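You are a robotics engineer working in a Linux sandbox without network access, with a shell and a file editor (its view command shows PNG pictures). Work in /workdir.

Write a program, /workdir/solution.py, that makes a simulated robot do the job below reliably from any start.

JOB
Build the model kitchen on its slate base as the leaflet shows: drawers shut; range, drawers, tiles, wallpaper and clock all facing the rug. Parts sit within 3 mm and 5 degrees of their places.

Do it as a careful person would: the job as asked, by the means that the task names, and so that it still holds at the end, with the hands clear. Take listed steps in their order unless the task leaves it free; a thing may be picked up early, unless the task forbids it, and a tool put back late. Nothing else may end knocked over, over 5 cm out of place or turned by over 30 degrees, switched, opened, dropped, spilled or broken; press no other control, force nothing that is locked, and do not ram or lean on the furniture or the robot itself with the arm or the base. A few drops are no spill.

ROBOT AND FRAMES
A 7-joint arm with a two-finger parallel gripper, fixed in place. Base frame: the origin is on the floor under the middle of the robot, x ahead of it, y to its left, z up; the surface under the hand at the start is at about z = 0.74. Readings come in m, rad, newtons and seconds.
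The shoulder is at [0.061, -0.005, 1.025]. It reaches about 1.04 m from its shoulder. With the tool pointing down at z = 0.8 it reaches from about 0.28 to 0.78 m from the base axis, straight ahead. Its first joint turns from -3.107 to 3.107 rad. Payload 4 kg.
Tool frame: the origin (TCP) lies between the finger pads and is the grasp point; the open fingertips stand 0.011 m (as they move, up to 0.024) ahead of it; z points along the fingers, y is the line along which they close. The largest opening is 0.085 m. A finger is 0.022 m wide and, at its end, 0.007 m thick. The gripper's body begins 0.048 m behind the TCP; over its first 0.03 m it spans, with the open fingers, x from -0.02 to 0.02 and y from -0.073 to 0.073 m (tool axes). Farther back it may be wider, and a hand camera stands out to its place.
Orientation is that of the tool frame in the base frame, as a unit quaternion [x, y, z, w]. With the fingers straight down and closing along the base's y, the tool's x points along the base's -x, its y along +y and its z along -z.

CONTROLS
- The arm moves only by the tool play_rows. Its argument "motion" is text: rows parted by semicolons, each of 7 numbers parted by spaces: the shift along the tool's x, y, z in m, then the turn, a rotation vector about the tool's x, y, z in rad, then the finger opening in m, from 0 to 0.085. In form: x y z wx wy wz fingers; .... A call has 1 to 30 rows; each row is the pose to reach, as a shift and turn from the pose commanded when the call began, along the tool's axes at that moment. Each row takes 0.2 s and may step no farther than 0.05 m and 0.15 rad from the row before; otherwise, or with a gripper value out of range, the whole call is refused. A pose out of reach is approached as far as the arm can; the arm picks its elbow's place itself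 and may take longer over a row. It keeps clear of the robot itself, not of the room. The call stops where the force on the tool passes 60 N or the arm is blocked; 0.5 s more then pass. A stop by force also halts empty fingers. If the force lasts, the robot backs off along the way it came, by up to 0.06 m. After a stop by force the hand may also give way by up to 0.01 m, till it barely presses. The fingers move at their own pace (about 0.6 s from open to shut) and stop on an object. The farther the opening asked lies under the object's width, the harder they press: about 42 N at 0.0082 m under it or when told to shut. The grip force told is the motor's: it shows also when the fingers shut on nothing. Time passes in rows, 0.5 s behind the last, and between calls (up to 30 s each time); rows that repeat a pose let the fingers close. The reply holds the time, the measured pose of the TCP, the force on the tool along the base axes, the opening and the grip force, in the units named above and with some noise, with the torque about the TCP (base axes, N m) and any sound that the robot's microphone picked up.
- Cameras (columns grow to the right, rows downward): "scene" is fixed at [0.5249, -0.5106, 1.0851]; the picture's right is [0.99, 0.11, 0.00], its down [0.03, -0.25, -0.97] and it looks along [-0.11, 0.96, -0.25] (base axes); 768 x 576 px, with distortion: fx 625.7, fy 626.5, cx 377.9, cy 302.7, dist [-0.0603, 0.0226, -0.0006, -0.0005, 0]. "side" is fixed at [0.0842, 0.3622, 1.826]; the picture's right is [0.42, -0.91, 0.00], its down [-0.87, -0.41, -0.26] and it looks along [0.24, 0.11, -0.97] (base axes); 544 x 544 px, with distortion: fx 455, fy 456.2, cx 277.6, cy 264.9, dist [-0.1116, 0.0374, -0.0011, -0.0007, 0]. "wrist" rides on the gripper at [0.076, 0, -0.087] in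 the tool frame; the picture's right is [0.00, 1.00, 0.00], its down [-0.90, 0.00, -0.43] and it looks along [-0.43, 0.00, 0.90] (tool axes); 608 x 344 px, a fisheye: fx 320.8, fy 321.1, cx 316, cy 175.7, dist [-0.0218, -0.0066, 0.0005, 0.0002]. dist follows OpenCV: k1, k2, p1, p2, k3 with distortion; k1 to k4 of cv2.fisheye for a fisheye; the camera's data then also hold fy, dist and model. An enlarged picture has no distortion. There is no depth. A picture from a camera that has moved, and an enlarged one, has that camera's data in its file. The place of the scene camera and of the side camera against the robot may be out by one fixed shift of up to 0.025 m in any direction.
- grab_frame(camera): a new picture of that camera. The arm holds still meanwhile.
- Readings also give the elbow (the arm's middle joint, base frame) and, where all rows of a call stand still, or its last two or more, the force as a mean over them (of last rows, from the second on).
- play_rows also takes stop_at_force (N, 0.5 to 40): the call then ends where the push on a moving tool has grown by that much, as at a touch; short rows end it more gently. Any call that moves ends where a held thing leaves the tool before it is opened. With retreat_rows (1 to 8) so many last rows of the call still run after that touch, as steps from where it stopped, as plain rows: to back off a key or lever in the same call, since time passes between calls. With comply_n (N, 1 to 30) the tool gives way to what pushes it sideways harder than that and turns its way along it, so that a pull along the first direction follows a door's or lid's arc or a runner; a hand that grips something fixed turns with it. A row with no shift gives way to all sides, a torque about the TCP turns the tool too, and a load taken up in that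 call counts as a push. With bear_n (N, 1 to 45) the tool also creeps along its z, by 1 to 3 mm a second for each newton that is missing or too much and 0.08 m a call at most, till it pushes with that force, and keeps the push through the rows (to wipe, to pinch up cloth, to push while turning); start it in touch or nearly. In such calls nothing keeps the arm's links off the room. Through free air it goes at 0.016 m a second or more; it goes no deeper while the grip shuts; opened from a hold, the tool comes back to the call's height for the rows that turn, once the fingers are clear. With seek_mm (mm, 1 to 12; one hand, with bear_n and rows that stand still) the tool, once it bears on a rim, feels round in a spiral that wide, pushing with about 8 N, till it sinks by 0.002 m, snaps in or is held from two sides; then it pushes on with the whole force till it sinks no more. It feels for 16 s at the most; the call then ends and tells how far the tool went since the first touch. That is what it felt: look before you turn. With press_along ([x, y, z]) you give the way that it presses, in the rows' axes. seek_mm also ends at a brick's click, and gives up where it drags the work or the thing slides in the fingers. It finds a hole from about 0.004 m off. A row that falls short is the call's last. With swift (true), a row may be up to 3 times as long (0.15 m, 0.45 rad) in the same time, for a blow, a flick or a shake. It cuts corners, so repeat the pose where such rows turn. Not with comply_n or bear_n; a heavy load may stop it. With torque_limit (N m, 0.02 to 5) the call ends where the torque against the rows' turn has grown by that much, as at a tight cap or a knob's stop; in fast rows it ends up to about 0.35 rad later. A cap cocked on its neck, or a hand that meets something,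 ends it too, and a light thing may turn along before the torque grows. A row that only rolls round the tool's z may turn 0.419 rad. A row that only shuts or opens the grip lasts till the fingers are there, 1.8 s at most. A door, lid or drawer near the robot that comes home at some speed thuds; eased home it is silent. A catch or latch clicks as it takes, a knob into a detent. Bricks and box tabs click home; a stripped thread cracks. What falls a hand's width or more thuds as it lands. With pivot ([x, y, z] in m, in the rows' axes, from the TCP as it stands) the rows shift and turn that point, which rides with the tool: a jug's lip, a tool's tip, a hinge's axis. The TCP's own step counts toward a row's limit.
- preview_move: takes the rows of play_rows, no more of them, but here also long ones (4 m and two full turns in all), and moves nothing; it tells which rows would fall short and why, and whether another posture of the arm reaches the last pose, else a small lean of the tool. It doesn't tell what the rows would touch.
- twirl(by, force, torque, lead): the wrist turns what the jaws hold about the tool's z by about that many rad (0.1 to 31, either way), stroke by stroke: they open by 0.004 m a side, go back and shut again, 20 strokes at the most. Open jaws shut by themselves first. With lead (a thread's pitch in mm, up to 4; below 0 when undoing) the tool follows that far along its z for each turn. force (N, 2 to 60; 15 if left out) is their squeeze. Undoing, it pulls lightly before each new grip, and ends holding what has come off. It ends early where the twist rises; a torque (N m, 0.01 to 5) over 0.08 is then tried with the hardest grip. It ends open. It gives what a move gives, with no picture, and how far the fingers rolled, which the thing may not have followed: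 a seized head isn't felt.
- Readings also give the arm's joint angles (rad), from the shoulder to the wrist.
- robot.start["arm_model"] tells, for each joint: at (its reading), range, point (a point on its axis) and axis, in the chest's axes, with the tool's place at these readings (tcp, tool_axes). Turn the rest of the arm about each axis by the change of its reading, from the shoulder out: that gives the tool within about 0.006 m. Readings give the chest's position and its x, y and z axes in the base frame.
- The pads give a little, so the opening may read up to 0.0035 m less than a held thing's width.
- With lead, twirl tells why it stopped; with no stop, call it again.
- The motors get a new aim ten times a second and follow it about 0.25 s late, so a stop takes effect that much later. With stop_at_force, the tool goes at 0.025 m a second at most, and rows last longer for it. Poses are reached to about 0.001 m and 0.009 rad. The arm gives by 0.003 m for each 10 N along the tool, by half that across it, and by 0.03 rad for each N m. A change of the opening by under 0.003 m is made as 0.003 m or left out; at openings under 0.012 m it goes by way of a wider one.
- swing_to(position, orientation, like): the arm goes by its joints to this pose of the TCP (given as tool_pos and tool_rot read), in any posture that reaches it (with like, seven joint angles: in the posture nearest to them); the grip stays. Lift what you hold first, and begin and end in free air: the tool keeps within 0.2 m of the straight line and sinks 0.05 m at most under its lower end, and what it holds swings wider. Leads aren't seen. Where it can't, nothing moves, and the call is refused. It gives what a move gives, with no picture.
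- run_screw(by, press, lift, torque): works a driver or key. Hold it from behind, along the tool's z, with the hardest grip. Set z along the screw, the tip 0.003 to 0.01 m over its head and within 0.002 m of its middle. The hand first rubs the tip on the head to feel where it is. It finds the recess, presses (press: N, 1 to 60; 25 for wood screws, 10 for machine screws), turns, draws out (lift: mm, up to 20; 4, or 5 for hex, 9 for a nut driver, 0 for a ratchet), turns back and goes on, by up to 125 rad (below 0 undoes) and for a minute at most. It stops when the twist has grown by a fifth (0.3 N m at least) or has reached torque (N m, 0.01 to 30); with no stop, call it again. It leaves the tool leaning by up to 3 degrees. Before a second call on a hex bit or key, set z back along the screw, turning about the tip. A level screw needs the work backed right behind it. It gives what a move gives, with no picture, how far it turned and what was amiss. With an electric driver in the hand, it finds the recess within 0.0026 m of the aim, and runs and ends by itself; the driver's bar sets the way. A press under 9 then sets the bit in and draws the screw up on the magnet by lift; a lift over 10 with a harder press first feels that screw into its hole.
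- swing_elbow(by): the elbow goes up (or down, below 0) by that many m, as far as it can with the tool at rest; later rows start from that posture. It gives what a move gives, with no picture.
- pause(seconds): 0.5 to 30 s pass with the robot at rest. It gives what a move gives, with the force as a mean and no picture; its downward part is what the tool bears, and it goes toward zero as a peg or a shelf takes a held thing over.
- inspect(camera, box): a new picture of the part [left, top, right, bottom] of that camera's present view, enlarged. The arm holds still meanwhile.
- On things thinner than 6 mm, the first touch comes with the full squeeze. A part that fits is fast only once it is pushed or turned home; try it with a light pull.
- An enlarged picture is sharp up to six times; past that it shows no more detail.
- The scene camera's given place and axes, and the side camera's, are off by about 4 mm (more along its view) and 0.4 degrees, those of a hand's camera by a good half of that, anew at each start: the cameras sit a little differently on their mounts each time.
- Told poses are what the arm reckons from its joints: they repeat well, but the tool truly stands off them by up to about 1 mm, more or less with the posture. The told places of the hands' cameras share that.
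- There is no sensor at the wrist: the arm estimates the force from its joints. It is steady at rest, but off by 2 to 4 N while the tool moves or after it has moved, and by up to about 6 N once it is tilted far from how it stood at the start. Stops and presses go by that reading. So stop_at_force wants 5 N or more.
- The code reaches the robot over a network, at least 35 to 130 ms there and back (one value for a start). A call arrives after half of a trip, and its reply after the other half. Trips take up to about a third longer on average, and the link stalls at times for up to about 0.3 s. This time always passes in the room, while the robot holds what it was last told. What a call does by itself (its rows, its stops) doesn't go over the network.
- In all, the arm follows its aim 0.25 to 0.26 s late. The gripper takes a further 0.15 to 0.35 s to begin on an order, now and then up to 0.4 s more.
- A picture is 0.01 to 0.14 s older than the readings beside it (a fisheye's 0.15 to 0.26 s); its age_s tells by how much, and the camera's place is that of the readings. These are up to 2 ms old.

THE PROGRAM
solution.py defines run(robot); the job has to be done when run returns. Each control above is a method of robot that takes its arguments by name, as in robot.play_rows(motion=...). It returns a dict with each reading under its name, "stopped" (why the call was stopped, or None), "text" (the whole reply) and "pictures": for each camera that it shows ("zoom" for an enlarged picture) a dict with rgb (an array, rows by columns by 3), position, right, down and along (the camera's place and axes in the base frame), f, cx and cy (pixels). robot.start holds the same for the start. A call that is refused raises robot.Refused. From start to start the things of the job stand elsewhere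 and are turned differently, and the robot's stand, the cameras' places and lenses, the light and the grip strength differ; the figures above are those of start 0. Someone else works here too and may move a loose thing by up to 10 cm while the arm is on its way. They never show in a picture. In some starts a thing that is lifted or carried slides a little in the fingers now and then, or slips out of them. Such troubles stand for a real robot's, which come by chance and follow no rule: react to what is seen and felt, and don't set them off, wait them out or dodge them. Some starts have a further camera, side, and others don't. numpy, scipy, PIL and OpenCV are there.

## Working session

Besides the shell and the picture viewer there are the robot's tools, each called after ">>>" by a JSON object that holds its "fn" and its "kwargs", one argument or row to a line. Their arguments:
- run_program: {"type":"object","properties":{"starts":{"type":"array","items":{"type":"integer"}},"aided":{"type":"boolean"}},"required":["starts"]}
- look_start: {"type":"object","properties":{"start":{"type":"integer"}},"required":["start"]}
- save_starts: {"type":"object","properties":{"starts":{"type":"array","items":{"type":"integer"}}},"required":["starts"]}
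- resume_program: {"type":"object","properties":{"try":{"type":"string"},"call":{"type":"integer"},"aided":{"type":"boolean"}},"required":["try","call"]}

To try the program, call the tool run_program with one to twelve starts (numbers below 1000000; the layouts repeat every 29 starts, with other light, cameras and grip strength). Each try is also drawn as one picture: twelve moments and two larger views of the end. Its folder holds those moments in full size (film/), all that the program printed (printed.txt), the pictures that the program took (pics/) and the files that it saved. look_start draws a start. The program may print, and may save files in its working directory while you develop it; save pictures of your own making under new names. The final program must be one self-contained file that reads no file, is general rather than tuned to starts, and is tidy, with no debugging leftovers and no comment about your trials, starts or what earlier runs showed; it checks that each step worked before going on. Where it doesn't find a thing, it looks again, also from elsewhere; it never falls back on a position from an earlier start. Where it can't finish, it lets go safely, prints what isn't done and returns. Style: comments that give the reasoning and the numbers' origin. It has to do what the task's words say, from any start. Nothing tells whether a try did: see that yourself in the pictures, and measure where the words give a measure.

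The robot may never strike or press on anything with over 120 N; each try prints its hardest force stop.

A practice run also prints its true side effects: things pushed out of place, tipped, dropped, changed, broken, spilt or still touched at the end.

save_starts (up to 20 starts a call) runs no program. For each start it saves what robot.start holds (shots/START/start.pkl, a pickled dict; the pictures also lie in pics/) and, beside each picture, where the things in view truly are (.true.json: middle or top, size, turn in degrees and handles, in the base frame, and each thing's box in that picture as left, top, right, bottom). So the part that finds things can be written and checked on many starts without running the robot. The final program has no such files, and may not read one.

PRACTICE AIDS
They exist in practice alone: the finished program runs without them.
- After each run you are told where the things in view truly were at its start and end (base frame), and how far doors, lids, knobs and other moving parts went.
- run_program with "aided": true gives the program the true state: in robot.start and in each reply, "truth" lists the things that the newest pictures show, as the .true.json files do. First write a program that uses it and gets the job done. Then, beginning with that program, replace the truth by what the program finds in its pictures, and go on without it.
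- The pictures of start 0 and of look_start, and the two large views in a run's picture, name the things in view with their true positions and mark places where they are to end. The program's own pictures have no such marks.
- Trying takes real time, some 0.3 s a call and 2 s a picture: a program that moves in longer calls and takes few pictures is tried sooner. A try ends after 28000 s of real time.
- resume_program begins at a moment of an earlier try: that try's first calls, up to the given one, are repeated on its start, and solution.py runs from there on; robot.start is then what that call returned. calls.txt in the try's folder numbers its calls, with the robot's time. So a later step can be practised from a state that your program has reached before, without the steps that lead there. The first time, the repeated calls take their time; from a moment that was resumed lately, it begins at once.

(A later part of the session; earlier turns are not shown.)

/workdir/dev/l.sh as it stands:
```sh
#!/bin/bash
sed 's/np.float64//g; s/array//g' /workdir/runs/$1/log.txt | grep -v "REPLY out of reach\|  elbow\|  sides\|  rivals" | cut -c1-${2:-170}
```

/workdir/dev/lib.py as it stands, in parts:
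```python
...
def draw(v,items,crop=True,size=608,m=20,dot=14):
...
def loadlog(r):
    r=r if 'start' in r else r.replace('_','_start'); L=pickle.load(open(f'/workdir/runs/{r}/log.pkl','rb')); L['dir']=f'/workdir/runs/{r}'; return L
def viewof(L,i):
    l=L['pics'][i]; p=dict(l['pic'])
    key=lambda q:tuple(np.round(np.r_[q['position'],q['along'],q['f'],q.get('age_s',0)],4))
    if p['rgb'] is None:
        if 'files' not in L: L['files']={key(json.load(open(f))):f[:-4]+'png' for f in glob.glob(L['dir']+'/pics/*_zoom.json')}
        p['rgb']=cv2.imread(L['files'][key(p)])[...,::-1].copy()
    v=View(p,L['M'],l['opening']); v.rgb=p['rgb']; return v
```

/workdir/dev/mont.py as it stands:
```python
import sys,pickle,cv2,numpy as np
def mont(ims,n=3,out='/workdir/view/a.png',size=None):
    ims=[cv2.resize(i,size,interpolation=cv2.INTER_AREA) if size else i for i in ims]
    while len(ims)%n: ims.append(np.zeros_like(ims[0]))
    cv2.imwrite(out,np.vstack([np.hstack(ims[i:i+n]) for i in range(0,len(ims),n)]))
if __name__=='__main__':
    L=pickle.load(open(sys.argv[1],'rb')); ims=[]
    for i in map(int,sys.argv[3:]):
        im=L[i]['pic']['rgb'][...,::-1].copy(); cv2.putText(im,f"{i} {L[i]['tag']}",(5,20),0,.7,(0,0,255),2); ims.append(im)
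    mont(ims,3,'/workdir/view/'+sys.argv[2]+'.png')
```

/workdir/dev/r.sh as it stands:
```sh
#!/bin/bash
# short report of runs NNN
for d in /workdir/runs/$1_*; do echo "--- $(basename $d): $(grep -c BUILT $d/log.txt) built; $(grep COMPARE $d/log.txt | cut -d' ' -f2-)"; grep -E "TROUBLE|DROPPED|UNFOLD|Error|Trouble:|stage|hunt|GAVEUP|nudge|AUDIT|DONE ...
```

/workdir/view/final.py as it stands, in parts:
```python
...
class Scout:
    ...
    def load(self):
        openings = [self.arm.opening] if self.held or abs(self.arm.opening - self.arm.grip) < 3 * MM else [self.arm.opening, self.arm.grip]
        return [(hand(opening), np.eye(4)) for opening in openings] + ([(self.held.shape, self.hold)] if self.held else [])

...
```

>>> {"fn": "run_program", "kwargs": {
  "starts": [0,1,6,4,5,7,9,12]
}}

```text
start 0: the program ran to its end; ended at 2972 s after 2233 calls; force stops 0; side effects: none; picture: runs/046_start0/film.png
truly, at the start (base frame, m): model range middle [0.253, 0.615, 0.778], turned -35.0 degrees; model hotplate lid middle [0.015, 0.649, 0.746], turned 38.0 degrees; model hotplate lid middle [0.074, 0.616, 0.746], turned 36.0 degrees; model scone board middle [0.518, 0.253, 0.749], turned -68.0 degrees; model unit carcass middle [0.241, 0.397, 0.776], turned -46.0 degrees; model worktop middle [0.138, 0.57, 0.744], turned -47.0 degrees; model drawer middle [0.59, 0.284, 0.749], turned 74.0 degrees; model drawer middle [0.618, 0.111, 0.749], turned 102.0 degrees; model drawer middle [0.42, 0.243, 0.749], turned 126.0 degrees; model unit carcass middle [0.111, 0.703, 0.776], turned -15.0 degrees; model worktop middle [0.187, 0.502, 0.744], turned -49.0 degrees; model drawer middle [0.349, 0.29, 0.749], turned 132.0 degrees;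 model drawer middle [0.674, 0.328, 0.749], turned 104.0 degrees; model drawer middle [0.602, 0.428, 0.749], turned 71.0 degrees; model tile panel middle [0.332, 0.76, 0.81], turned -26.0 degrees; model wallpaper wall middle [0.351, 0.8, 0.843], turned -26.0 degrees
truly, at the end (base frame, m): model range middle [0.407, 0.448, 0.8], turned -45.0 degrees; model hotplate lid middle [0.439, 0.416, 0.84], turned 68.0 degrees; model hotplate lid middle [0.411, 0.444, 0.84], turned 36.0 degrees; model scone board middle [0.377, 0.478, 0.843], turned 20.0 degrees; model unit carcass middle [0.339, 0.519, 0.798], turned -45.0 degrees; model worktop middle [0.475, 0.379, 0.835], turned -45.0 degrees; model drawer middle [0.336, 0.516, 0.78], turned -45.0 degrees; model drawer middle [0.473, 0.379, 0.819], turned -45.0 degrees; model drawer middle [0.474, 0.379, 0.799], turned -45.0 degrees; model unit carcass middle [0.476, 0.381, 0.798], turned -45.0 degrees; model worktop middle [0.337, 0.517, 0.835], turned -45.0 degrees; model drawer middle [0.474, 0.378, 0.78], turned -45.0 degrees; model drawer middle [0.336, 0.516, 0.819], turned -45.0 degrees; model drawer middle [0.336, 0.516, 0.799], turned -45.0 degrees; model tile panel middle [0.429, 0.471, 0.811], turned -45.0 degrees; model wallpaper wall middle [0.35, 0.798, 0.843], turned -26.0 degrees

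start 1: the program ran to its end; ended at 2464 s after 1824 calls; force stops 0; side effects: none; picture: runs/046_start1/film.png
truly, at the start (base frame, m): model range middle [0.49, 0.638, 0.778], turned -36.0 degrees; model hotplate lid middle [0.115, 0.484, 0.746], turned -29.0 degrees; model hotplate lid middle [0.256, 0.538, 0.746], turned -5.0 degrees; model scone board middle [0.764, -0.015, 0.749], turned 69.0 degrees; model unit carcass middle [0.084, 0.413, 0.776], turned 158.0 degrees; model worktop middle [0.275, 0.305, 0.744], turned 27.0 degrees; model drawer middle [0.415, 0.097, 0.749], turned 52.0 degrees; model drawer middle [0.592, 0.068, 0.749], turned -44.0 degrees; model drawer middle [0.641, 0.124, 0.749], turned -52.0 degrees; model unit carcass middle [0.315, 0.415, 0.776], turned 8.0 degrees; model worktop middle [0.159, 0.347, 0.744], turned -83.0 degrees; model drawer middle [0.544, -0.03, 0.749], turned 177.0 degrees; model drawer middle [0.332, 0.171, 0.749], turned -98.0 degrees; model drawer middle [0.696, 0.039, 0.749], turned -123.0 degrees; model tile panel middle [0.378, 0.501, 0.81], turned -45.0 degrees; model wallpaper wall middle [0.41, 0.533, 0.843], turned -45.0 degrees
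truly, at the end (base frame, m): model range middle [0.476, 0.236, 0.8], turned -45.0 degrees; model hotplate lid middle [0.48, 0.232, 0.84], turned -134.0 degrees; model hotplate lid middle [0.508, 0.204, 0.84], turned 175.0 degrees; model scone board middle [0.447, 0.266, 0.843], turned 61.0 degrees; model unit carcass middle [0.547, 0.169, 0.798], turned -45.0 degrees; model worktop middle [0.408, 0.304, 0.835], turned -45.0 degrees; model drawer middle [0.544, 0.166, 0.799], turned -45.0 degrees; model drawer middle [0.407, 0.303, 0.78], turned -45.0 degrees; model drawer middle [0.544, 0.166, 0.819], turned -45.0 degrees; model unit carcass middle [0.41, 0.306, 0.798], turned -45.0 degrees; model worktop middle [0.545, 0.168, 0.835], turned -45.0 degrees; model drawer middle [0.544, 0.166, 0.78], turned -45.0 degrees; model drawer middle [0.407, 0.303, 0.819], turned -45.0 degrees; model drawer middle [0.407, 0.303, 0.799], turned -45.0 degrees; model tile panel middle [0.498, 0.257, 0.81], turned -45.0 degrees; model wallpaper wall middle [0.512, 0.272, 0.843], turned -45.0 degrees

start 6: the program ran to its end; ended at 2203 s after 1712 calls; force stops 0; side effects: none; picture: runs/046_start6/film.png
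truly, at the start (base frame, m): model range middle [0.177, 0.675, 0.778], turned -27.0 degrees; model hotplate lid middle [0.075, 0.636, 0.746], turned 75.0 degrees; model hotplate lid middle [0.026, 0.563, 0.746], turned -53.0 degrees; model scone board middle [0.586, 0.399, 0.749], turned -102.0 degrees; model unit carcass middle [0.082, 0.76, 0.776], turned -61.0 degrees; model worktop middle [0.27, 0.286, 0.744], turned -75.0 degrees; model drawer middle [0.423, 0.253, 0.749], turned -175.0 degrees; model drawer middle [0.498, 0.339, 0.749], turned -178.0 degrees; model drawer middle [0.496, 0.082, 0.749], turned -116.0 degrees; model unit carcass middle [0.127, 0.574, 0.776], turned -55.0 degrees; model worktop middle [0.15, 0.428, 0.744], turned -24.0 degrees; model drawer middle [0.592, 0.16, 0.749], turned 64.0 degrees; model drawer middle [0.504, 0.195, 0.749], turned -125.0 degrees; model drawer middle [0.617, 0.256, 0.749], turned 166.0 degrees; model tile panel middle [0.284, 0.759, 0.81], turned -27.0 degrees; model wallpaper wall middle [0.305, 0.799, 0.843], turned -27.0 degrees
truly, at the end (base frame, m): model range middle [0.336, 0.448, 0.8], turned -45.0 degrees; model hotplate lid middle [0.34, 0.443, 0.84], turned 75.0 degrees; model hotplate lid middle [0.368, 0.416, 0.84], turned -24.0 degrees; model scone board middle [0.306, 0.478, 0.843], turned -12.0 degrees; model unit carcass middle [0.405, 0.381, 0.798], turned -46.0 degrees; model worktop middle [0.404, 0.38, 0.835], turned -47.0 degrees; model drawer middle [0.266, 0.515, 0.799], turned -45.0 degrees; model drawer middle [0.402, 0.378, 0.819], turned -46.0 degrees; model drawer middle [0.266, 0.515, 0.819], turned -45.0 degrees; model unit carcass middle [0.269, 0.518, 0.798],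 turned -45.0 degrees; model worktop middle [0.267, 0.516, 0.835], turned -45.0 degrees; model drawer middle [0.402, 0.378, 0.799], turned -46.0 degrees; model drawer middle [0.266, 0.515, 0.78], turned -45.0 degrees; model drawer middle [0.402, 0.378, 0.78], turned -46.0 degrees; model tile panel middle [0.357, 0.47, 0.81], turned -45.0 degrees; model wallpaper wall middle [0.302, 0.797, 0.843], turned -28.0 degrees

start 4: the program ran to its end; ended at 570 s after 381 calls; force stops 0; side effects: none; picture: runs/046_start4/film.png
truly, at the start (base frame, m): model range middle [0.353, 0.567, 0.778], turned -46.0 degrees; model hotplate lid middle [0.185, 0.539, 0.746], turned -133.0 degrees; model hotplate lid middle [0.231, 0.435, 0.746], turned 75.0 degrees; model scone board middle [0.733, 0.265, 0.749], turned 146.0 degrees; model unit carcass middle [0.267, 0.502, 0.776], turned -12.0 degrees; model worktop middle [0.324, 0.328, 0.744], turned -146.0 degrees; model drawer middle [0.537, 0.152, 0.749], turned -46.0 degrees; model drawer middle [0.378, 0.254, 0.749], turned 89.0 degrees; model drawer middle [0.579, 0.215, 0.749], turned -75.0 degrees; model unit carcass middle [0.474, 0.717, 0.776], turned -117.0 degrees; model worktop middle [0.176, 0.637, 0.744], turned -55.0 degrees; model drawer middle [0.835, 0.215, 0.749], turned 120.0 degrees; model drawer middle [0.762, 0.098, 0.749], turned 141.0 degrees; model drawer middle [0.65, 0.122, 0.749], turned 86.0 degrees; model tile panel middle [0.377, 0.642, 0.81], turned -44.0 degrees; model wallpaper wall middle [0.409, 0.674, 0.843], turned -44.0 degrees
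truly, at the end (base frame, m): model range middle [0.303, 0.596, 0.778], turned -44.0 degrees; model hotplate lid middle [0.185, 0.539, 0.746], turned -133.0 degrees; model hotplate lid middle [0.231, 0.435, 0.746], turned 75.0 degrees; model scone board middle [0.733, 0.265, 0.749], turned 146.0 degrees; model unit carcass middle [0.41, 0.447, 0.798], turned -45.0 degrees; model worktop middle [0.324, 0.328, 0.744], turned -146.0 degrees; model drawer middle [0.537, 0.152, 0.749], turned -46.0 degrees; model drawer middle [0.378, 0.254, 0.749], turned 89.0 degrees; model drawer middle [0.579, 0.215, 0.749], turned -75.0 degrees; model unit carcass middle [0.547, 0.31, 0.798], turned -45.0 degrees; model worktop middle [0.176, 0.637, 0.744], turned -55.0 degrees; model drawer middle [0.835, 0.215, 0.749], turned 120.0 degrees; model drawer middle [0.762, 0.098, 0.749], turned 141.0 degrees; model drawer middle [0.65, 0.122, 0.749], turned 86.0 degrees; model tile panel middle [0.359, 0.633, 0.81], turned -57.0 degrees; model wallpaper wall middle [0.39, 0.653, 0.843], turned -57.0 degrees

start 5: the program ran to its end; ended at 4178 s after 2761 calls; force stops 0; side effects: none; picture: runs/046_start5/film.png
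truly, at the start (base frame, m): model range middle [0.433, 0.762, 0.778], turned -32.0 degrees; model hotplate lid middle [0.075, 0.517, 0.746], turned 118.0 degrees; model hotplate lid middle [0.173, 0.36, 0.746], turned 86.0 degrees; model scone board middle [0.63, 0.273, 0.749], turned -39.0 degrees; model unit carcass middle [0.283, 0.289, 0.776], turned -71.0 degrees; model worktop middle [0.098, 0.6, 0.744], turned -163.0 degrees; model drawer middle [0.557, 0.235, 0.749], turned -174.0 degrees; model drawer middle [0.657, 0.191, 0.749], turned 146.0 degrees; model drawer middle [0.357, 0.211, 0.749], turned 43.0 degrees; model unit carcass middle [0.192, 0.455, 0.776], turned -171.0 degrees; model worktop middle [0.247, 0.568, 0.744], turned 106.0 degrees; model drawer middle [0.476, 0.132, 0.749], turned -27.0 degrees; model drawer middle [0.642, 0.088, 0.749], turned -126.0 degrees; model drawer middle [0.717, 0.143, 0.749], turned -47.0 degrees; model tile panel middle [0.329, 0.622, 0.81], turned -47.0 degrees; model wallpaper wall middle [0.362, 0.653, 0.843], turned -47.0 degrees
truly, at the end (base frame, m): model range middle [0.405, 0.377, 0.8], turned -45.0 degrees; model hotplate lid middle [0.409, 0.373, 0.84], turned 119.0 degrees; model hotplate lid middle [0.437, 0.345, 0.84], turned -4.0 degrees; model scone board middle [0.376, 0.408, 0.843], turned 52.0 degrees; model unit carcass middle [0.339, 0.447, 0.798], turned -45.0 degrees; model worktop middle [0.337, 0.446, 0.835], turned 135.0 degrees; model drawer middle [0.472, 0.306, 0.819], turned -45.0 degrees; model drawer middle [0.472, 0.307, 0.78], turned -44.0 degrees; model drawer middle [0.335, 0.445, 0.819], turned -45.0 degrees; model unit carcass middle [0.475, 0.31, 0.798], turned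 -44.0 degrees; model worktop middle [0.474, 0.309, 0.835], turned -44.0 degrees; model drawer middle [0.336, 0.444, 0.799], turned -45.0 degrees; model drawer middle [0.336, 0.444, 0.78], turned -45.0 degrees; model drawer middle [0.473, 0.307, 0.799], turned -44.0 degrees; model tile panel middle [0.427, 0.399, 0.81], turned -45.0 degrees; model wallpaper wall middle [0.441, 0.413, 0.843], turned -45.0 degrees

start 7: the program ran to its end; ended at 2601 s after 1965 calls; force stops 0; side effects: none; picture: runs/046_start7/film.png
truly, at the start (base frame, m): model range middle [0.149, 0.62, 0.778], turned -44.0 degrees; model hotplate lid middle [0.044, 0.577, 0.746], turned 139.0 degrees; model hotplate lid middle [0.316, 0.754, 0.746], turned 165.0 degrees; model scone board middle [0.56, 0.307, 0.749], turned -9.0 degrees; model unit carcass middle [0.121, 0.518, 0.776], turned 173.0 degrees; model worktop middle [0.045, 0.46, 0.744], turned 175.0 degrees; model drawer middle [0.434, 0.14, 0.749], turned 10.0 degrees; model drawer middle [0.468, 0.066, 0.749], turned -130.0 degrees; model drawer middle [0.469, 0.296, 0.749], turned 43.0 degrees; model unit carcass middle [0.113, 0.38, 0.776], turned -47.0 degrees; model worktop middle [-0.036, 0.533, 0.744], turned -151.0 degrees; model drawer middle [0.197, 0.304, 0.749], turned -168.0 degrees; model drawer middle [0.328, 0.174, 0.749], turned 147.0 degrees; model drawer middle [0.668, 0.244, 0.749], turned 74.0 degrees; model tile panel middle [0.179, 0.688, 0.81], turned -41.0 degrees; model wallpaper wall middle [0.209, 0.722, 0.843], turned -41.0 degrees
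truly, at the end (base frame, m): model range middle [0.3, 0.413, 0.8], turned -45.0 degrees; model hotplate lid middle [0.304, 0.409, 0.84], turned 137.0 degrees; model hotplate lid middle [0.332, 0.381, 0.84], turned 180.0 degrees; model scone board middle [0.27, 0.443, 0.843], turned 81.0 degrees; model unit carcass middle [0.37, 0.346, 0.798], turned -45.0 degrees; model worktop middle [0.232, 0.481, 0.835], turned 135.0 degrees; model drawer middle [0.23, 0.48, 0.819], turned -45.0 degrees; model drawer middle [0.367, 0.343, 0.78], turned -45.0 degrees; model drawer middle [0.23, 0.48, 0.78], turned -45.0 degrees; model unit carcass middle [0.233, 0.482, 0.798], turned -45.0 degrees; model worktop middle [0.368, 0.344, 0.835], turned -45.0 degrees; model drawer middle [0.366, 0.343, 0.819], turned -45.0 degrees; model drawer middle [0.366, 0.342, 0.799], turned -45.0 degrees; model drawer middle [0.23, 0.479, 0.799], turned -45.0 degrees; model tile panel middle [0.322, 0.434, 0.81], turned -45.0 degrees; model wallpaper wall middle [0.335, 0.448, 0.843], turned -45.0 degrees

start 9: the program ran to its end; ended at 2844 s after 2050 calls; force stops 0; side effects: none; picture: runs/046_start9/film.png
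truly, at the start (base frame, m): model range middle [0.362, 0.8, 0.778], turned 171.0 degrees; model hotplate lid middle [0.229, 0.595, 0.746], turned -142.0 degrees; model hotplate lid middle [-0.086, 0.627, 0.746], turned 175.0 degrees; model scone board middle [0.524, 0.291, 0.749], turned 138.0 degrees; model unit carcass middle [0.127, 0.635, 0.776], turned -42.0 degrees; model worktop middle [0.068, 0.728, 0.744], turned -41.0 degrees; model drawer middle [0.505, 0.211, 0.749], turned 142.0 degrees; model drawer middle [0.404, 0.215, 0.749], turned 34.0 degrees; model drawer middle [0.559, 0.406, 0.749], turned 86.0 degrees; model unit carcass middle [0.164, 0.428, 0.776], turned -32.0 degrees; model worktop middle [0.099, 0.502, 0.744], turned -5.0 degrees; model drawer middle [0.222, 0.345, 0.749], turned -119.0 degrees; model drawer middle [0.559, 0.128, 0.749], turned 34.0 degrees; model drawer middle [0.743, 0.328, 0.749], turned 62.0 degrees; model tile panel middle [0.241, 0.717, 0.81], turned -43.0 degrees; model wallpaper wall middle [0.272, 0.749, 0.843], turned -43.0 degrees
truly, at the end (base frame, m): model range middle [0.335, 0.448, 0.8], turned -45.0 degrees; model hotplate lid middle [0.367, 0.417, 0.84], turned 84.0 degrees; model hotplate lid middle [0.34, 0.444, 0.84], turned 163.0 degrees; model scone board middle [0.305, 0.478, 0.843], turned -103.0 degrees; model unit carcass middle [0.405, 0.381, 0.798], turned -45.0 degrees; model worktop middle [0.403, 0.379, 0.835], turned -45.0 degrees; model drawer middle [0.401, 0.378, 0.799], turned -45.0 degrees; model drawer middle [0.265, 0.516, 0.78], turned -45.0 degrees; model drawer middle [0.402, 0.378, 0.78], turned -45.0 degrees; model unit carcass middle [0.268, 0.518, 0.798], turned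 -45.0 degrees; model worktop middle [0.267, 0.517, 0.835], turned -45.0 degrees; model drawer middle [0.265, 0.515, 0.819], turned -45.0 degrees; model drawer middle [0.266, 0.515, 0.799], turned -45.0 degrees; model drawer middle [0.402, 0.378, 0.819], turned -45.0 degrees; model tile panel middle [0.356, 0.47, 0.81], turned -45.0 degrees; model wallpaper wall middle [0.371, 0.484, 0.843], turned -45.0 degrees

start 12: the program ran to its end; ended at 2528 s after 1872 calls; force stops 0; side effects: none; picture: runs/046_start12/film.png
truly, at the start (base frame, m): model range middle [0.254, 0.575, 0.778], turned -51.0 degrees; model hotplate lid middle [0.072, 0.5, 0.746], turned 162.0 degrees; model hotplate lid middle [0.073, 0.624, 0.746], turned -110.0 degrees; model scone board middle [0.516, 0.096, 0.749], turned -21.0 degrees; model unit carcass middle [0.179, 0.543, 0.776], turned -43.0 degrees; model worktop middle [0.148, 0.466, 0.744], turned 20.0 degrees; model drawer middle [0.378, 0.193, 0.749], turned 30.0 degrees; model drawer middle [0.682, 0.108, 0.749], turned -173.0 degrees; model drawer middle [0.837, 0.251, 0.749], turned 102.0 degrees; model unit carcass middle [0.241, 0.485, 0.776], turned -43.0 degrees; model worktop middle [0.206, 0.356, 0.744], turned -15.0 degrees; model drawer middle [0.598, 0.295, 0.749], turned 76.0 degrees; model drawer middle [0.539, 0.176, 0.749], turned -76.0 degrees; model drawer middle [0.567, 0.015, 0.749], turned -162.0 degrees; model tile panel middle [0.284, 0.663, 0.81], turned -38.0 degrees; model wallpaper wall middle [0.312, 0.698, 0.843], turned -38.0 degrees
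truly, at the end (base frame, m): model range middle [0.406, 0.377, 0.8], turned -45.0 degrees; model hotplate lid middle [0.438, 0.346, 0.84], turned 43.0 degrees; model hotplate lid middle [0.411, 0.373, 0.84], turned -109.0 degrees; model scone board middle [0.376, 0.407, 0.843], turned 70.0 degrees; model unit carcass middle [0.476, 0.311, 0.798], turned -45.0 degrees; model worktop middle [0.337, 0.446, 0.835], turned -45.0 degrees; model drawer middle [0.473, 0.307, 0.799], turned -45.0 degrees; model drawer middle [0.336, 0.444, 0.799], turned -45.0 degrees; model drawer middle [0.473, 0.308, 0.819], turned -45.0 degrees; model unit carcass middle [0.339, 0.447, 0.798], turned -45.0 degrees; model worktop middle [0.474, 0.309, 0.835], turned -45.0 degrees; model drawer middle [0.473, 0.308, 0.78], turned -45.0 degrees; model drawer middle [0.336, 0.445, 0.819], turned -45.0 degrees; model drawer middle [0.336, 0.444, 0.78], turned -45.0 degrees; model tile panel middle [0.427, 0.398, 0.81], turned -45.0 degrees; model wallpaper wall middle [0.442, 0.412, 0.843], turned -45.0 degrees
```

```bash
cd /workdir; dev/r.sh 046 120 | grep -v UNFOLD
```

```text
--- 046_start0: 15 built; COMPARE []
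[579] stage drawer 0.39 [ 0. 0. -1.] 0 [ 0. -0. 1.] [0. 0. 1.]
[707] stage drawer 0.37 [ 0. 0. -1.] 0 [ 0. -0. 1.] [0. 0. 1.]
[828] stage drawer 0.37 [ 0. 0. -1.] 0 [ 0. -0. 1.] [0. 0. 1.]
[1484] TROUBLE the mantel does not go into its place
[1607] TROUBLE the mantel does not go into its place
[1735] TROUBLE the mantel does not go into its place
[2036] TROUBLE the arm stopped (short of its aim)
[2116] TROUBLE the arm stopped (short of its aim)
[2219] TROUBLE the mantel does not go into its place
[2323] TROUBLE the mantel does not go into its place
[2656] TROUBLE the mantel does not go into its place
[2752] TROUBLE the arm stopped (short of its aim)
[2845] TROUBLE the arm stopped (short of its aim)
[2935] TROUBLE the arm stopped (short of its aim)
<run_path>.Trouble: the arm stopped (short of its aim)
--- 046_start1: 20 built; COMPARE []
[448] TROUBLE the arm stopped (short of its aim)
[1006] TROUBLE the worktop has slipped out of the fingers
[1007] DROPPED worktop at [97.53 14.17 85.47]
[1009] TROUBLE SLIP
[1056] hunt#179 worktop 0.64 -> 0.80 [99.04 14.17 76.77] up [-0. -0. 1.]
[1128] stage range 0.92 [-0.09 0.21 -0.97] 12 [-0. 0. 1.] [0. 0. 1.]
[1188] TROUBLE the range has been moved
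[2450] DONE
--- 046_start12: 20 built; COMPARE []
[768] stage drawer 1.34 [ 0. -0.42 -0.91] 0 [ 0. -0. 1.] [0. 0. 1.]
[1410] swing rack 1 18.0 [124.83 -0.95 48.73] [-0.64 0.07 -0.76] 4.0
[1454] group rack [((0.45), ([-3.77, -5.46, 0. ])), ((0.34), ([28.64, 21.16, 0. ])), ((0.3), ([-19.36, -18.33, 0. ]))]
[1491] stage mantel 1.54 [-0.33 -0.28 -0.9 ] 16 [ 0. -0. 1.] [0. 0. 1.]
[1543] TROUBLE the mantel did not stay where it was put
[1590] hunt#276 mantel 0.81 -> 0.86 [-322.6 -35.57 -10.65] up [ 0. -0. 1.]
[1605] swing rack 1 -11.879000426776484 [125. 0. 48.93] [-0.64 0. -0.77] -0.0
[1656] group rack [((0.46), ([3.59, 1.71, 0. ])), ((0.37), ([32.12, 32.65, 0. ])), ((0.34), ([35.62, 83.69, 0. ])), ((0.
[2514] DONE
--- 046_start4: 2 built; COMPARE []
[344] TROUBLE the range has been moved
[433] swing rack 1 18.0 [124.83 -0.95 48.73] [-0.64 0.07 -0.76] 4.0
[485] group rack [((0.49), ([-4.18, -6.32, 0. ])), ((0.32), ([ 51.64, -11.14, 0. ]))]
_pickle.PicklingError: Can't pickle <class '<run_path>.Shape'>: import of module '<run_path>' failed
--- 046_start5: 21 built; COMPARE []
[708] TROUBLE the drawer has not stayed in the carcass
[771] hunt#102 drawer 0.55 -> 0.70 [ 96.73 -21.94 13.25] up [0. 0.21 0.98]
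[825] stage drawer 0.68 [ 0. -0.17 -0.98] 0 [-0. 0.21 0.98] [0. 0. 1.]
[856] TROUBLE the drawer does not show in the fingers
[865] TROUBLE the drawer has been let down as it hung
[915] hunt#116 drawer 0.53 -> 0.55 [-260.99 -84.93 -8.09] up [0. 0.24 0.97]
[950] hunt#119 drawer 0.43 -> 0.45 [-261.36 -84.94 -1.28] up [0.03 0.48 0.88]
[982] hunt#122 drawer 0.39 -> 0.41 [-104.28 -79.68 20.15] up [ 0.11 0.97 -0.2 ]
[1077] hunt#134 drawer 0.50 -> 0.47 [-41.3 -82.24 13.21] up [ 0. -1. 0.]
[1104] hunt#137 drawer 0.48 -> 0.46 [-45.55 -79.93 21.51] up [ 0.01 -0.99 -0.12]
[1127] hunt#140 drawer 0.47 -> 0.41 [-94.86 15.88 69.51] up [-0.03 0.01 -1. ]
[1254] AUDIT gone carcass
[1304] hunt#153 carcass 0.50 -> 0.38 [87.58 10.71 46.52] up [0. 0.11 0.99]
[1334] hunt#156 carcass 0.40 -> 0.31 [ 74.3 107.22 32.14] up [-1. 0.07 -0.05]
[1363] hunt#159 carcass 0.40 -> 0.34 [-77.73 5.93 89.81] up [ 0.27 0.34 -0.9 ]
[1454] hunt#171 carcass 0.42 -> 0.37 [-10.04 108.3 29.42] up [-0.14 -0.23 -0.96]
[1486] hunt#174 carcass 0.39 -> 0.33 [ -9.24 117.15 33. ] up [ 0.1 0.17 -0.98]
[1519] hunt#177 carcass 0.38 -> 0.32 [-71.6 36.29 102.07] up [1. 0.08 0.01]
[1723] hunt#202 carcass 0.71 -> 0.71 [-278.73 -51.96 14.5 ] up [-0. 0. 1.]
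[1984] TROUBLE the drawer has been moved
[2090] TROUBLE the drawer caught on the carcass
[2137] stage drawer 0.37 [ 0. 0. -1.] 0 [-0. -0. 1.] [0. 0. 1.]
[2169] TROUBLE the drawer does not show in the fingers
[2179] TROUBLE the drawer has been let down as it hung
[2224] hunt#295 drawer 0.72 -> 0.68 [-258.82 -79.69 -13.4 ] up [ 0. -0. 1.]
[2250] stage drawer 0.37 [ 0. 0. -1.] 0 [ 0. -0. 1.] [0. 0. 1.]
[2396] TROUBLE SLIP
[2397] DROPPED worktop at [-312.13 -28.71 -5.5 ]
[2449] hunt#336 worktop 0.73 -> 0.74 [-327.91 -32.64 -18.2 ] up [-0. -0. 1.]
[2606] TROUBLE the range has been moved
[2681] stage range 2.06 [-0.46 0.41 -0.79] 24 [-0. 0. 1.] [0. 0. 1.]
[2729] TROUBLE the arm stopped (short of its aim)
[2737] TROUBLE the range has been let down as it hung
[2786] hunt#388 range 0.79 -> 0.75 [-324.53 -16.77 16.4 ] up [ 0. -0. 1.]
[3259] TROUBLE the tile panel stuck on its way in
[4161] DONE
--- 046_start6: 19 built; COMPARE []
[394] TROUBLE the drawer has been moved
[786] TROUBLE the drawer caught on the carcass
[831] TROUBLE the drawer has been moved
[1067] TROUBLE SLIP
[1068] DROPPED worktop at [-110.02 -88.96 22.9 ]
[1125] hunt#189 worktop 0.78 -> 0.80 [-112.97 -114.14 -18.2 ] up [0. 0. 1.]
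[1308] TROUBLE the range did not stay where it was put
[1360] hunt#242 range 0.58 -> 0.47 [-69.78 64.16 110.13] up [-0.04 0.06 -1. ]
[1373] hunt#245 range 0.57 -> 0.49 [-68.4 36.53 87.07] up [-0.03 0.97 -0.26]
[1388] hunt#248 range 0.56 -> 0.74 [ 0.64 13.78 38.4 ] up [-0. -0. 1.]
[1388] adopted
[2201] group base [((0.26), ([ 0.28, -0.2 , -0. ]))]
[2201] TROUBLE the base is nowhere to be seen
 self.find_group([self.base, *built])
 File "/workdir/src/g_scout.py", line 302, in find_group
<run_path>.Trouble: the base is nowhere to be seen
SystemError: dev abort
--- 046_start7: 20 built; COMPARE []
[383] TROUBLE the drawer has been moved
[641] TROUBLE SLIP
[642] DROPPED drawer at [152.5 -62.7 24.25]
[706] hunt#86 drawer 0.62 -> 0.81 [160.37 -64.8 -0.89] up [-0.28 0.24 0.93]
[1127] TROUBLE SLIP
[1128] DROPPED worktop at [-281.35 -90.58 4.4 ]
[1150] swing refused
[1152] swing refused
[1153] swing refused
[1154] swing refused
[1156] TROUBLE the arm cannot unfold
[1197] hunt#188 worktop 0.83 -> 0.82 [-302.76 -116.4 -18.2 ] up [-0. 0. 1.]
[1512] swing refused
[1514] swing refused
[1515] swing refused
[1516] swing refused
[1516] TROUBLE the arm cannot unfold
[1523] swing refused
[1524] swing refused
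[1525] swing refused
[1526] swing refused
[1526] TROUBLE the arm cannot unfold
[1651] TROUBLE the tile panel keeps sliding in the fingers
[2586] DONE
--- 046_start9: 20 built; COMPARE []
[826] TROUBLE the drawer has been moved
[1048] TROUBLE SLIP
[1049] DROPPED worktop at [-233.38 -34.7 -11.2 ]
[1092] hunt#159 worktop 0.86 -> 0.80 [-225.72 -59.59 -18.2 ] up [ 0. -0. 1.]
[1256] swing rack 1 18.0 [125. 0. 48.93] [-0.64 0. -0.77] -0.0
[1306] group rack [((0.47), ([-4.01, -6.85, -0. ])), ((0.33), ([44.17, -9.27, -0. ]))]
[1339] stage range 1.9 [-0.08 -0.47 -0.88] 28 [0. 0. 1.] [0. 0. 1.]
[1397] TROUBLE the arm stopped (short of its aim)
[1434] swing rack 1 -12.744713526431498 [125. 0. 48.93] [-0.64 0. -0.77] -0.0
[1482] group rack [((0.56), ([3.17, 2.8 , 0. ])), ((0.3), ([16.1 , 50.22, 0. ])), ((0.22), ([102.86, 213.86, 0. ])), ((0
[1616] TROUBLE the scone board sits too badly in the fingers
[1633] TROUBLE the scone board has been let down as it hung
[1682] hunt#258 scone board 0.86 -> 0.92 [-240.42 -120.26 -13. ] up [-0. -0. 1.]
[2118] TROUBLE the mantel is not all the way in
[2122] adopted
[2829] DONE
```

```bash
cd /workdir; dev/l.sh 046_start0 170 | awk '/=== 14/{f=1} f' | grep -v "marks\|fit#.* mantel\|CHECK" | head -62; dev/l.sh 046_start0 170 | grep -A3 "^\[203[0-9]\]" | head -8
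```

```text
[1314] === 14 tile panel
[1336]   fit#255 rack 0.79 951 [0.5  0.59 0.  ] -0.2 
[1336]   fit#255 tile panel 0.90 1207 [ 0.14 -0.08  0.  ] 0.1 lean -0.13
[1336] plan tile panel 1 0.028
[1336]   nip 1 19.0 20.0
[1344]   fit#256 rack 0.76 516 [-0.28 -0.35  0.  ] 0.3 
[1344]   fit#256 tile panel 0.92 289 [-0.47  0.21 -0.  ] -0.3 lean 0.07
[1346]   fit#257 rack 0.76 1029 [0.18 0.16 0.  ] -0.2 
[1346]   fit#257 tile panel 0.85 589 [ 0.01 -0.16 -0.  ] 0.1 lean -0.01
[1351]   gripped 7.3 8.239525960213184 36.4 [-0.66 -0.83 -0.34]
[1353]   panel#258 0.71 163 [-0.   -0.69 -0.  ] [ 1.44 -0.69 -0.05] 6.7
[1353]   notch [ 0.16  2.15 -0.36] [ 1.06 -0.77 -0.07] [ 0.43 -1.2  -2.45]
[1357]   panel#259 0.96 137 [ 0.    0.35 -0.01] [-0.63 -0.25 -0.12] 5.9
[1357]   notch [-0.68 -0.44  0.44] [-0.74 -0.47 -0.19] [-0.05  1.39 -2.27]
[1359]   touched [-0.4   0.65  2.05] [-2.52 -0.84  3.49]
[1364]   gripped 5.9 6.0 41.1 [ 0.35 -0.98  1.17]
[1368]   panel#260 0.88 120 [ 0.   -0.05  0.  ] [-0.2  -0.18 -0.01] 5.9
[1368]   low way (31, (0.007))
[1378]   panel#261 0.84 120 [ 0.   -0.01  0.  ] [-0.02 -0.02  0.02] 5.9
[1379]   fit#262 base 0.91 1483 [-0.35  0.16  0.  ] -0.0 
[1382]   touched [0.31 0.35 0.64] [-0.07 -1.63  5.67]
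[1384]   panel#263 0.87 120 [0.   0.05 0.  ] [-0.07 -0.02 -0.01] 5.9
[1388]   fit#264 base 0.92 2969 [ 0.08 -0.02  0.  ] -0.0 
[1389]   panel#265 0.86 120 [ 0.   -0.02  0.  ] [-0.   -0.01  0.01] 5.9
[1390]   corner [-2.69 -0.07 19.36] [ 0.05  1.64 -0.02]
[1392]   feel [ 0.  0. -0.] [-0.83  0.25 -0.24] [-1.57 -0.91 -1.87]
[1394]   ease 4 [-1.43  0.1   0.17] [-0.02  0.3  -0.02] [-3.82 -0.28 -0.85]
[1396]   ease 7 [-1.03 -0.13 -0.06] [ 0.01  0.48 -0.02] [-3.52  0.58 -1.7 ]
[1398]   ease 9 [-0.29  0.3  -0.22] [ 0.04  0.23 -0.02] [-1.12  0.76 -0.47]
[1401]   ease 16 [ 0.57  0.37 -0.26] [-0.12 -0.04 -0.03] [-1.21 -1.27 -0.61]
[1419]   slotted#269 0.80 1274 [ 0.4  -0.03 -8.97] [-0.31  0.    0.02]
[1419] BUILT 14 tile panel [ 0.4  -0.03 -8.97] 0.0
[1419] === 15 mantel
[1431] plan mantel 0.57 [-40.     0.    26.34] [ 0.  0. -1.] 0.0398 0.0318
[1446]   gripped 19.3 19.8 33.0 [-1.54 -0.76  0.41]
[1448]   low way (12, (0.0))
[1454]   held#276 0.78
[1455]   fit#277 tile panel 0.87 157 [ 1.47 -1.14 -0.  ] -0.1 lean -0.44
[1458]   held#278 0.77
[1459]   fit#279 tile panel 0.83 156 [-0.4   0.44  0.  ] -0.3 lean 3.89
[1462]   held#280 0.77
[1466]   feel [0. 0. 0.] [-0.04  2.9   6.95] [-2.25 -2.86 11.71]
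[1469]   feel [0.28 0.28 0.03] [-0.04  3.32  6.93] [-1.21 -2.13 12.92]
[1472]   feel [-0.28 -0.28 -0.03] [0.02 2.5  7.06] [ 0.19 -3.08 11.67]
[1475]   feel [0.57 0.56 0.05] [0.1 3.6 6.8] [-1.31 -2.76 12.28]
[1478]   feel [-0.57 -0.56 -0.05] [0.09 2.29 7.17] [ 0.53 -3.95 12.9 ]
[1481]   feel [0.92 0.91 0.09] [0.1  3.75 6.99] [-1.01 -2.97 13.02]
[1484]   feel [-0.92 -0.91 -0.09] [0.26 1.92 7.11] [ 0.36 -1.55 13.18]
[1484] TROUBLE the mantel does not go into its place
[1490]   low way (41, (0.128))
[1515]   held#281 0.76
[1517]   held#282 0.78
[1520]   lowered [-0.24 -0.45  0.15] [-1.46  0.22  2.27]
[1528] === 15 mantel
[1540]   fit#286 plant 0.87 133 [ 0.01 -0.07 -0.  ] -0.0 
[1540]   fit#286 clock 0.86 355 [ 0.12  0.01 -0.  ] 0.0 
[1540] plan mantel 0.32 [ 0.    0.   26.34] [ 0.  0. -1.] 0.0398 0.0318
[1557]   gripped 19.3 19.8 32.3 [-0.52 -1.05  0.9 ]
[1559]   low way (56, (0.003))
[1576]   held#291 0.86
[1578]   fit#292 tile panel 0.93 258 [-1.18  1.29 -0.  ] 0.1 lean -3.01
[1580]   held#293 0.81
[2030]   fit#332 tile panel 0.89 255 [-0.48  0.83 -0.01] -0.3 lean -2.59
[2032]   held#333 0.83
[2033]   fit#334 tile panel 0.70 460 [ 0.07 -0.04 -0.  ] 0.0 lean -2.57
[2034]   short None [0.01 0.02] [-6.  -7.7  2.3]
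[2036] STOP [0.796, 0.883, -0.321, 0.995, 0.276, 1.365, 1.279] [0.93 0.86 0.   1.   0.03 1.33 1.41] [ 0.92  0.61  0.9  -0.03  0.05  1.44] ((0.005141890533781638), (0.0178
[2036] TROUBLE the arm stopped (short of its aim)
[2038]   low way (38, (0.126))
[2054]   held#335 0.82
```

```bash
cd /workdir; dev/l.sh 046_start6 170 | awk '/BUILT 18/{f=1} f' | head -8;  dev/l.sh 046_start6 170 | grep -B3 "range did not"; grep -h " base 0\." runs/046_*/log.txt | awk '$5>3000' | cut -c1-70
```

```text
[1984] BUILT 18 clock [0.69 0.01 0.09] -0.7
[1984] CHECKPOINT 18 1602
[2168]   fit#375 base 0.49 7717 [ 0.02 -1.14 -0.  ] -0.1 
[2201] group base [((0.26), ([ 0.28, -0.2 , -0.  ]))]
[2201] TROUBLE the base is nowhere to be seen
[2201] Traceback (most recent call last):
  File "/workdir/src/l_job.py", line 282, in build_all
    self.survey()
[1301]   fit#235 base 0.77 4585 [-0.1  -0.01  0.  ] -0.0 
[1303]   feel [0. 0. 0.] [ 0.05 -0.08  0.08] [ 0.94 -0.8  -0.76]
[1308]   fit#237 range 0.50 806 [-0.74 -1.15  0.  ] 0.8 
[1308] TROUBLE the range did not stay where it was put
[278]   fit#9 base 0.94 3351 [-0.06 -0.01  0.  ] -0.0 
[281]   fit#11 base 0.94 4909 [-0.03 -0.03  0.  ] -0.0 
[340]   fit#25 base 0.92 3628 [-0.06  0.04  0.  ] 0.0 
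[1105]   fit#207 base 0.88 3080 [0.01 0.37 0.  ] 0.2 
[1108]   fit#209 base 0.90 4197 [-0.04  0.06  0.  ] 0.0 
[1967]   fit#324 base 0.84 7361 [ 0.13  0.07 -0.  ] -0.1 
[2566]   fit#392 base 0.85 7330 [0.   0.23 0.  ] 0.1 
[296]   fit#9 base 0.93 3041 [-0.08  0.07  0.  ] -0.0 
[299]   fit#11 base 0.90 4459 [0.04 0.07 0.  ] 0.0 
[368]   fit#23 base 0.91 3815 [ 0.11 -0.14  0.  ] -0.0 
[371]   fit#25 base 0.91 5675 [0.06 0.01 0.  ] -0.0 
[1312]   fit#232 base 0.74 3210 [ 0.58  0.07 -0.  ] -0.3 
[1315]   fit#234 base 0.78 4347 [ 0.16  0.08 -0.  ] -0.1 
[2132]   fit#361 base 0.72 6850 [-0.18 -0.18 -0.  ] 0.0 
[2450]   fit#385 base 0.69 6753 [ 0.07  0.07 -0.  ] -0.0 
[314]   fit#11 base 0.88 4171 [0.01 0.05 0.  ] -0.0 
[371]   fit#25 base 0.91 4237 [ 0.03 -0.05  0.  ] 0.0 
[1046]   fit#187 base 0.80 3188 [-0.03 -0.1   0.  ] -0.0 
[1049]   fit#189 base 0.82 4302 [ 0.03 -0.02  0.  ] 0.0 
[2161]   fit#355 base 0.63 7109 [ 0.52 -0.73 -0.  ] 0.1 
[2514]   fit#387 base 0.62 6842 [-0.07 -0.48 -0.  ] 0.1 
[292]   fit#9 base 0.92 3228 [ 0.01 -0.18  0.  ] -0.0 
[294]   fit#11 base 0.92 4701 [ 0.07 -0.03  0.  ] -0.0 
[556]   fit#48 base 0.94 4093 [ 0.05 -0.14 -0.  ] 0.0 
[559]   fit#50 base 0.90 6226 [-0.08 -0.07 -0.  ] 0.0 
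[359]   fit#11 base 0.84 4163 [-0.04 -0.03  0.  ] -0.0 
[414]   fit#25 base 0.89 4321 [0.   0.05 0.  ] 0.0 
[1254]   fit#148 base 0.55 12854 [ 0.38 -0.26  0.  ] -0.2 
[1800]   fit#216 base 0.85 4368 [-0.01  0.06  0.  ] 0.0 
[2912]   fit#396 base 0.54 12860 [ 0.44 -0.21  0.  ] -0.2 
[2976]   fit#410 base 0.68 3762 [0.04 0.08 0.  ] 0.1 
[2979]   fit#412 base 0.70 5035 [0.01 0.1  0.  ] 0.1 
[3815]   fit#544 base 0.60 7255 [ 0.44 -0.98  0.  ] 0.0 
[4161]   fit#572 base 0.54 7099 [ 0.14 -0.51  0.  ] -0.1 
[297]   fit#9 base 0.87 3159 [0.02 0.05 0.  ] 0.0 
[300]   fit#11 base 0.87 4622 [-0.03  0.06  0.  ] 0.0 
[358]   fit#23 base 0.91 4240 [-0.1   0.06  0.  ] 0.0 
[361]   fit#25 base 0.89 6447 [-0.09 -0.03 -0.  ] 0.0 
[1297]   fit#233 base 0.78 3433 [-0.07  0.05  0.  ] -0.0 
[1301]   fit#235 base 0.77 4585 [-0.1  -0.01  0.  ] -0.0 
[2168]   fit#375 base 0.49 7717 [ 0.02 -1.14 -0.  ] -0.1 
[282]   fit#11 base 0.91 3969 [-0.01 -0.08  0.  ] 0.0 
[345]   fit#23 base 0.92 3699 [-0.04 -0.06  0.  ] 0.0 
[348]   fit#25 base 0.92 5459 [-0.04  0.05  0.  ] -0.0 
[1313]   fit#220 base 0.73 3074 [0.85 0.28 0.  ] -0.4 
[1622]   fit#277 base 0.86 3035 [-0.03 -0.08  0.  ] -0.0 
[1630]   fit#279 base 0.86 3907 [-0.01 -0.02  0.  ] 0.0 
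[1638]   fit#281 base 0.87 4753 [0.01 0.01 0.  ] 0.0 
[1645]   fit#283 base 0.88 5634 [-0.01  0.    0.  ] -0.0 
[1683]   fit#292 base 0.76 3657 [0.03 0.03 0.  ] -0.0 
[1692]   fit#294 base 0.80 4544 [-0.    0.06  0.  ] 0.0 
[2204]   fit#366 base 0.79 6716 [-0.38  0.23 -0.  ] 0.1 
[2586]   fit#398 base 0.82 6239 [-0.5   0.18 -0.  ] 0.0 
[441]   fit#9 base 0.93 3297 [-0.06  0.    0.  ] -0.0 
[444]   fit#11 base 0.91 4779 [-0.01  0.08  0.  ] 0.0 
[500]   fit#25 base 0.93 4059 [0.05 0.03 0.  ] 0.0 
[1545]   fit#237 base 0.82 3026 [0.05 0.09 0.  ] 0.0 
[1548]   fit#239 base 0.82 4134 [-0.01  0.02  0.  ] -0.0 
[2500]   fit#385 base 0.77 7157 [ 0.2  -0.12 -0.  ] 0.0 
[2829]   fit#411 base 0.78 7356 [-0.08 -0.25 -0.  ] -0.0 
```

```bash
cd /workdir; cat > /tmp/v1.py <<'EOF'
exec(open('/workdir/dev/lib.py').read())
K={k.name:k for k in list(globals().values()) if isinstance(k,Kind)}
ims=[]
L=loadlog('046_0'); T=[T for n,T in L['pics'][269]['fits']][0]
for i in (267,269): ims.append(draw(viewof(L,i),[(TILES.shape,T)],crop=False,size=700,dot=12))
L=loadlog('046_6'); T=L['pics'][375]['fits'][0][1]
th=[(K[a].shape,d['T']) for a,d,_ in pickle.load(open(f"{L['dir']}/cp_18.pkl",'rb'))['things'] if a in K and d['place'] is not None]
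for i in (366,369): ims.append(draw(viewof(L,i),[(BASE.shape,T)]+th,crop=False,size=700,dot=10))
mont(ims,2)
EOF
python3 /tmp/v1.py
```

```text
(no output)
```

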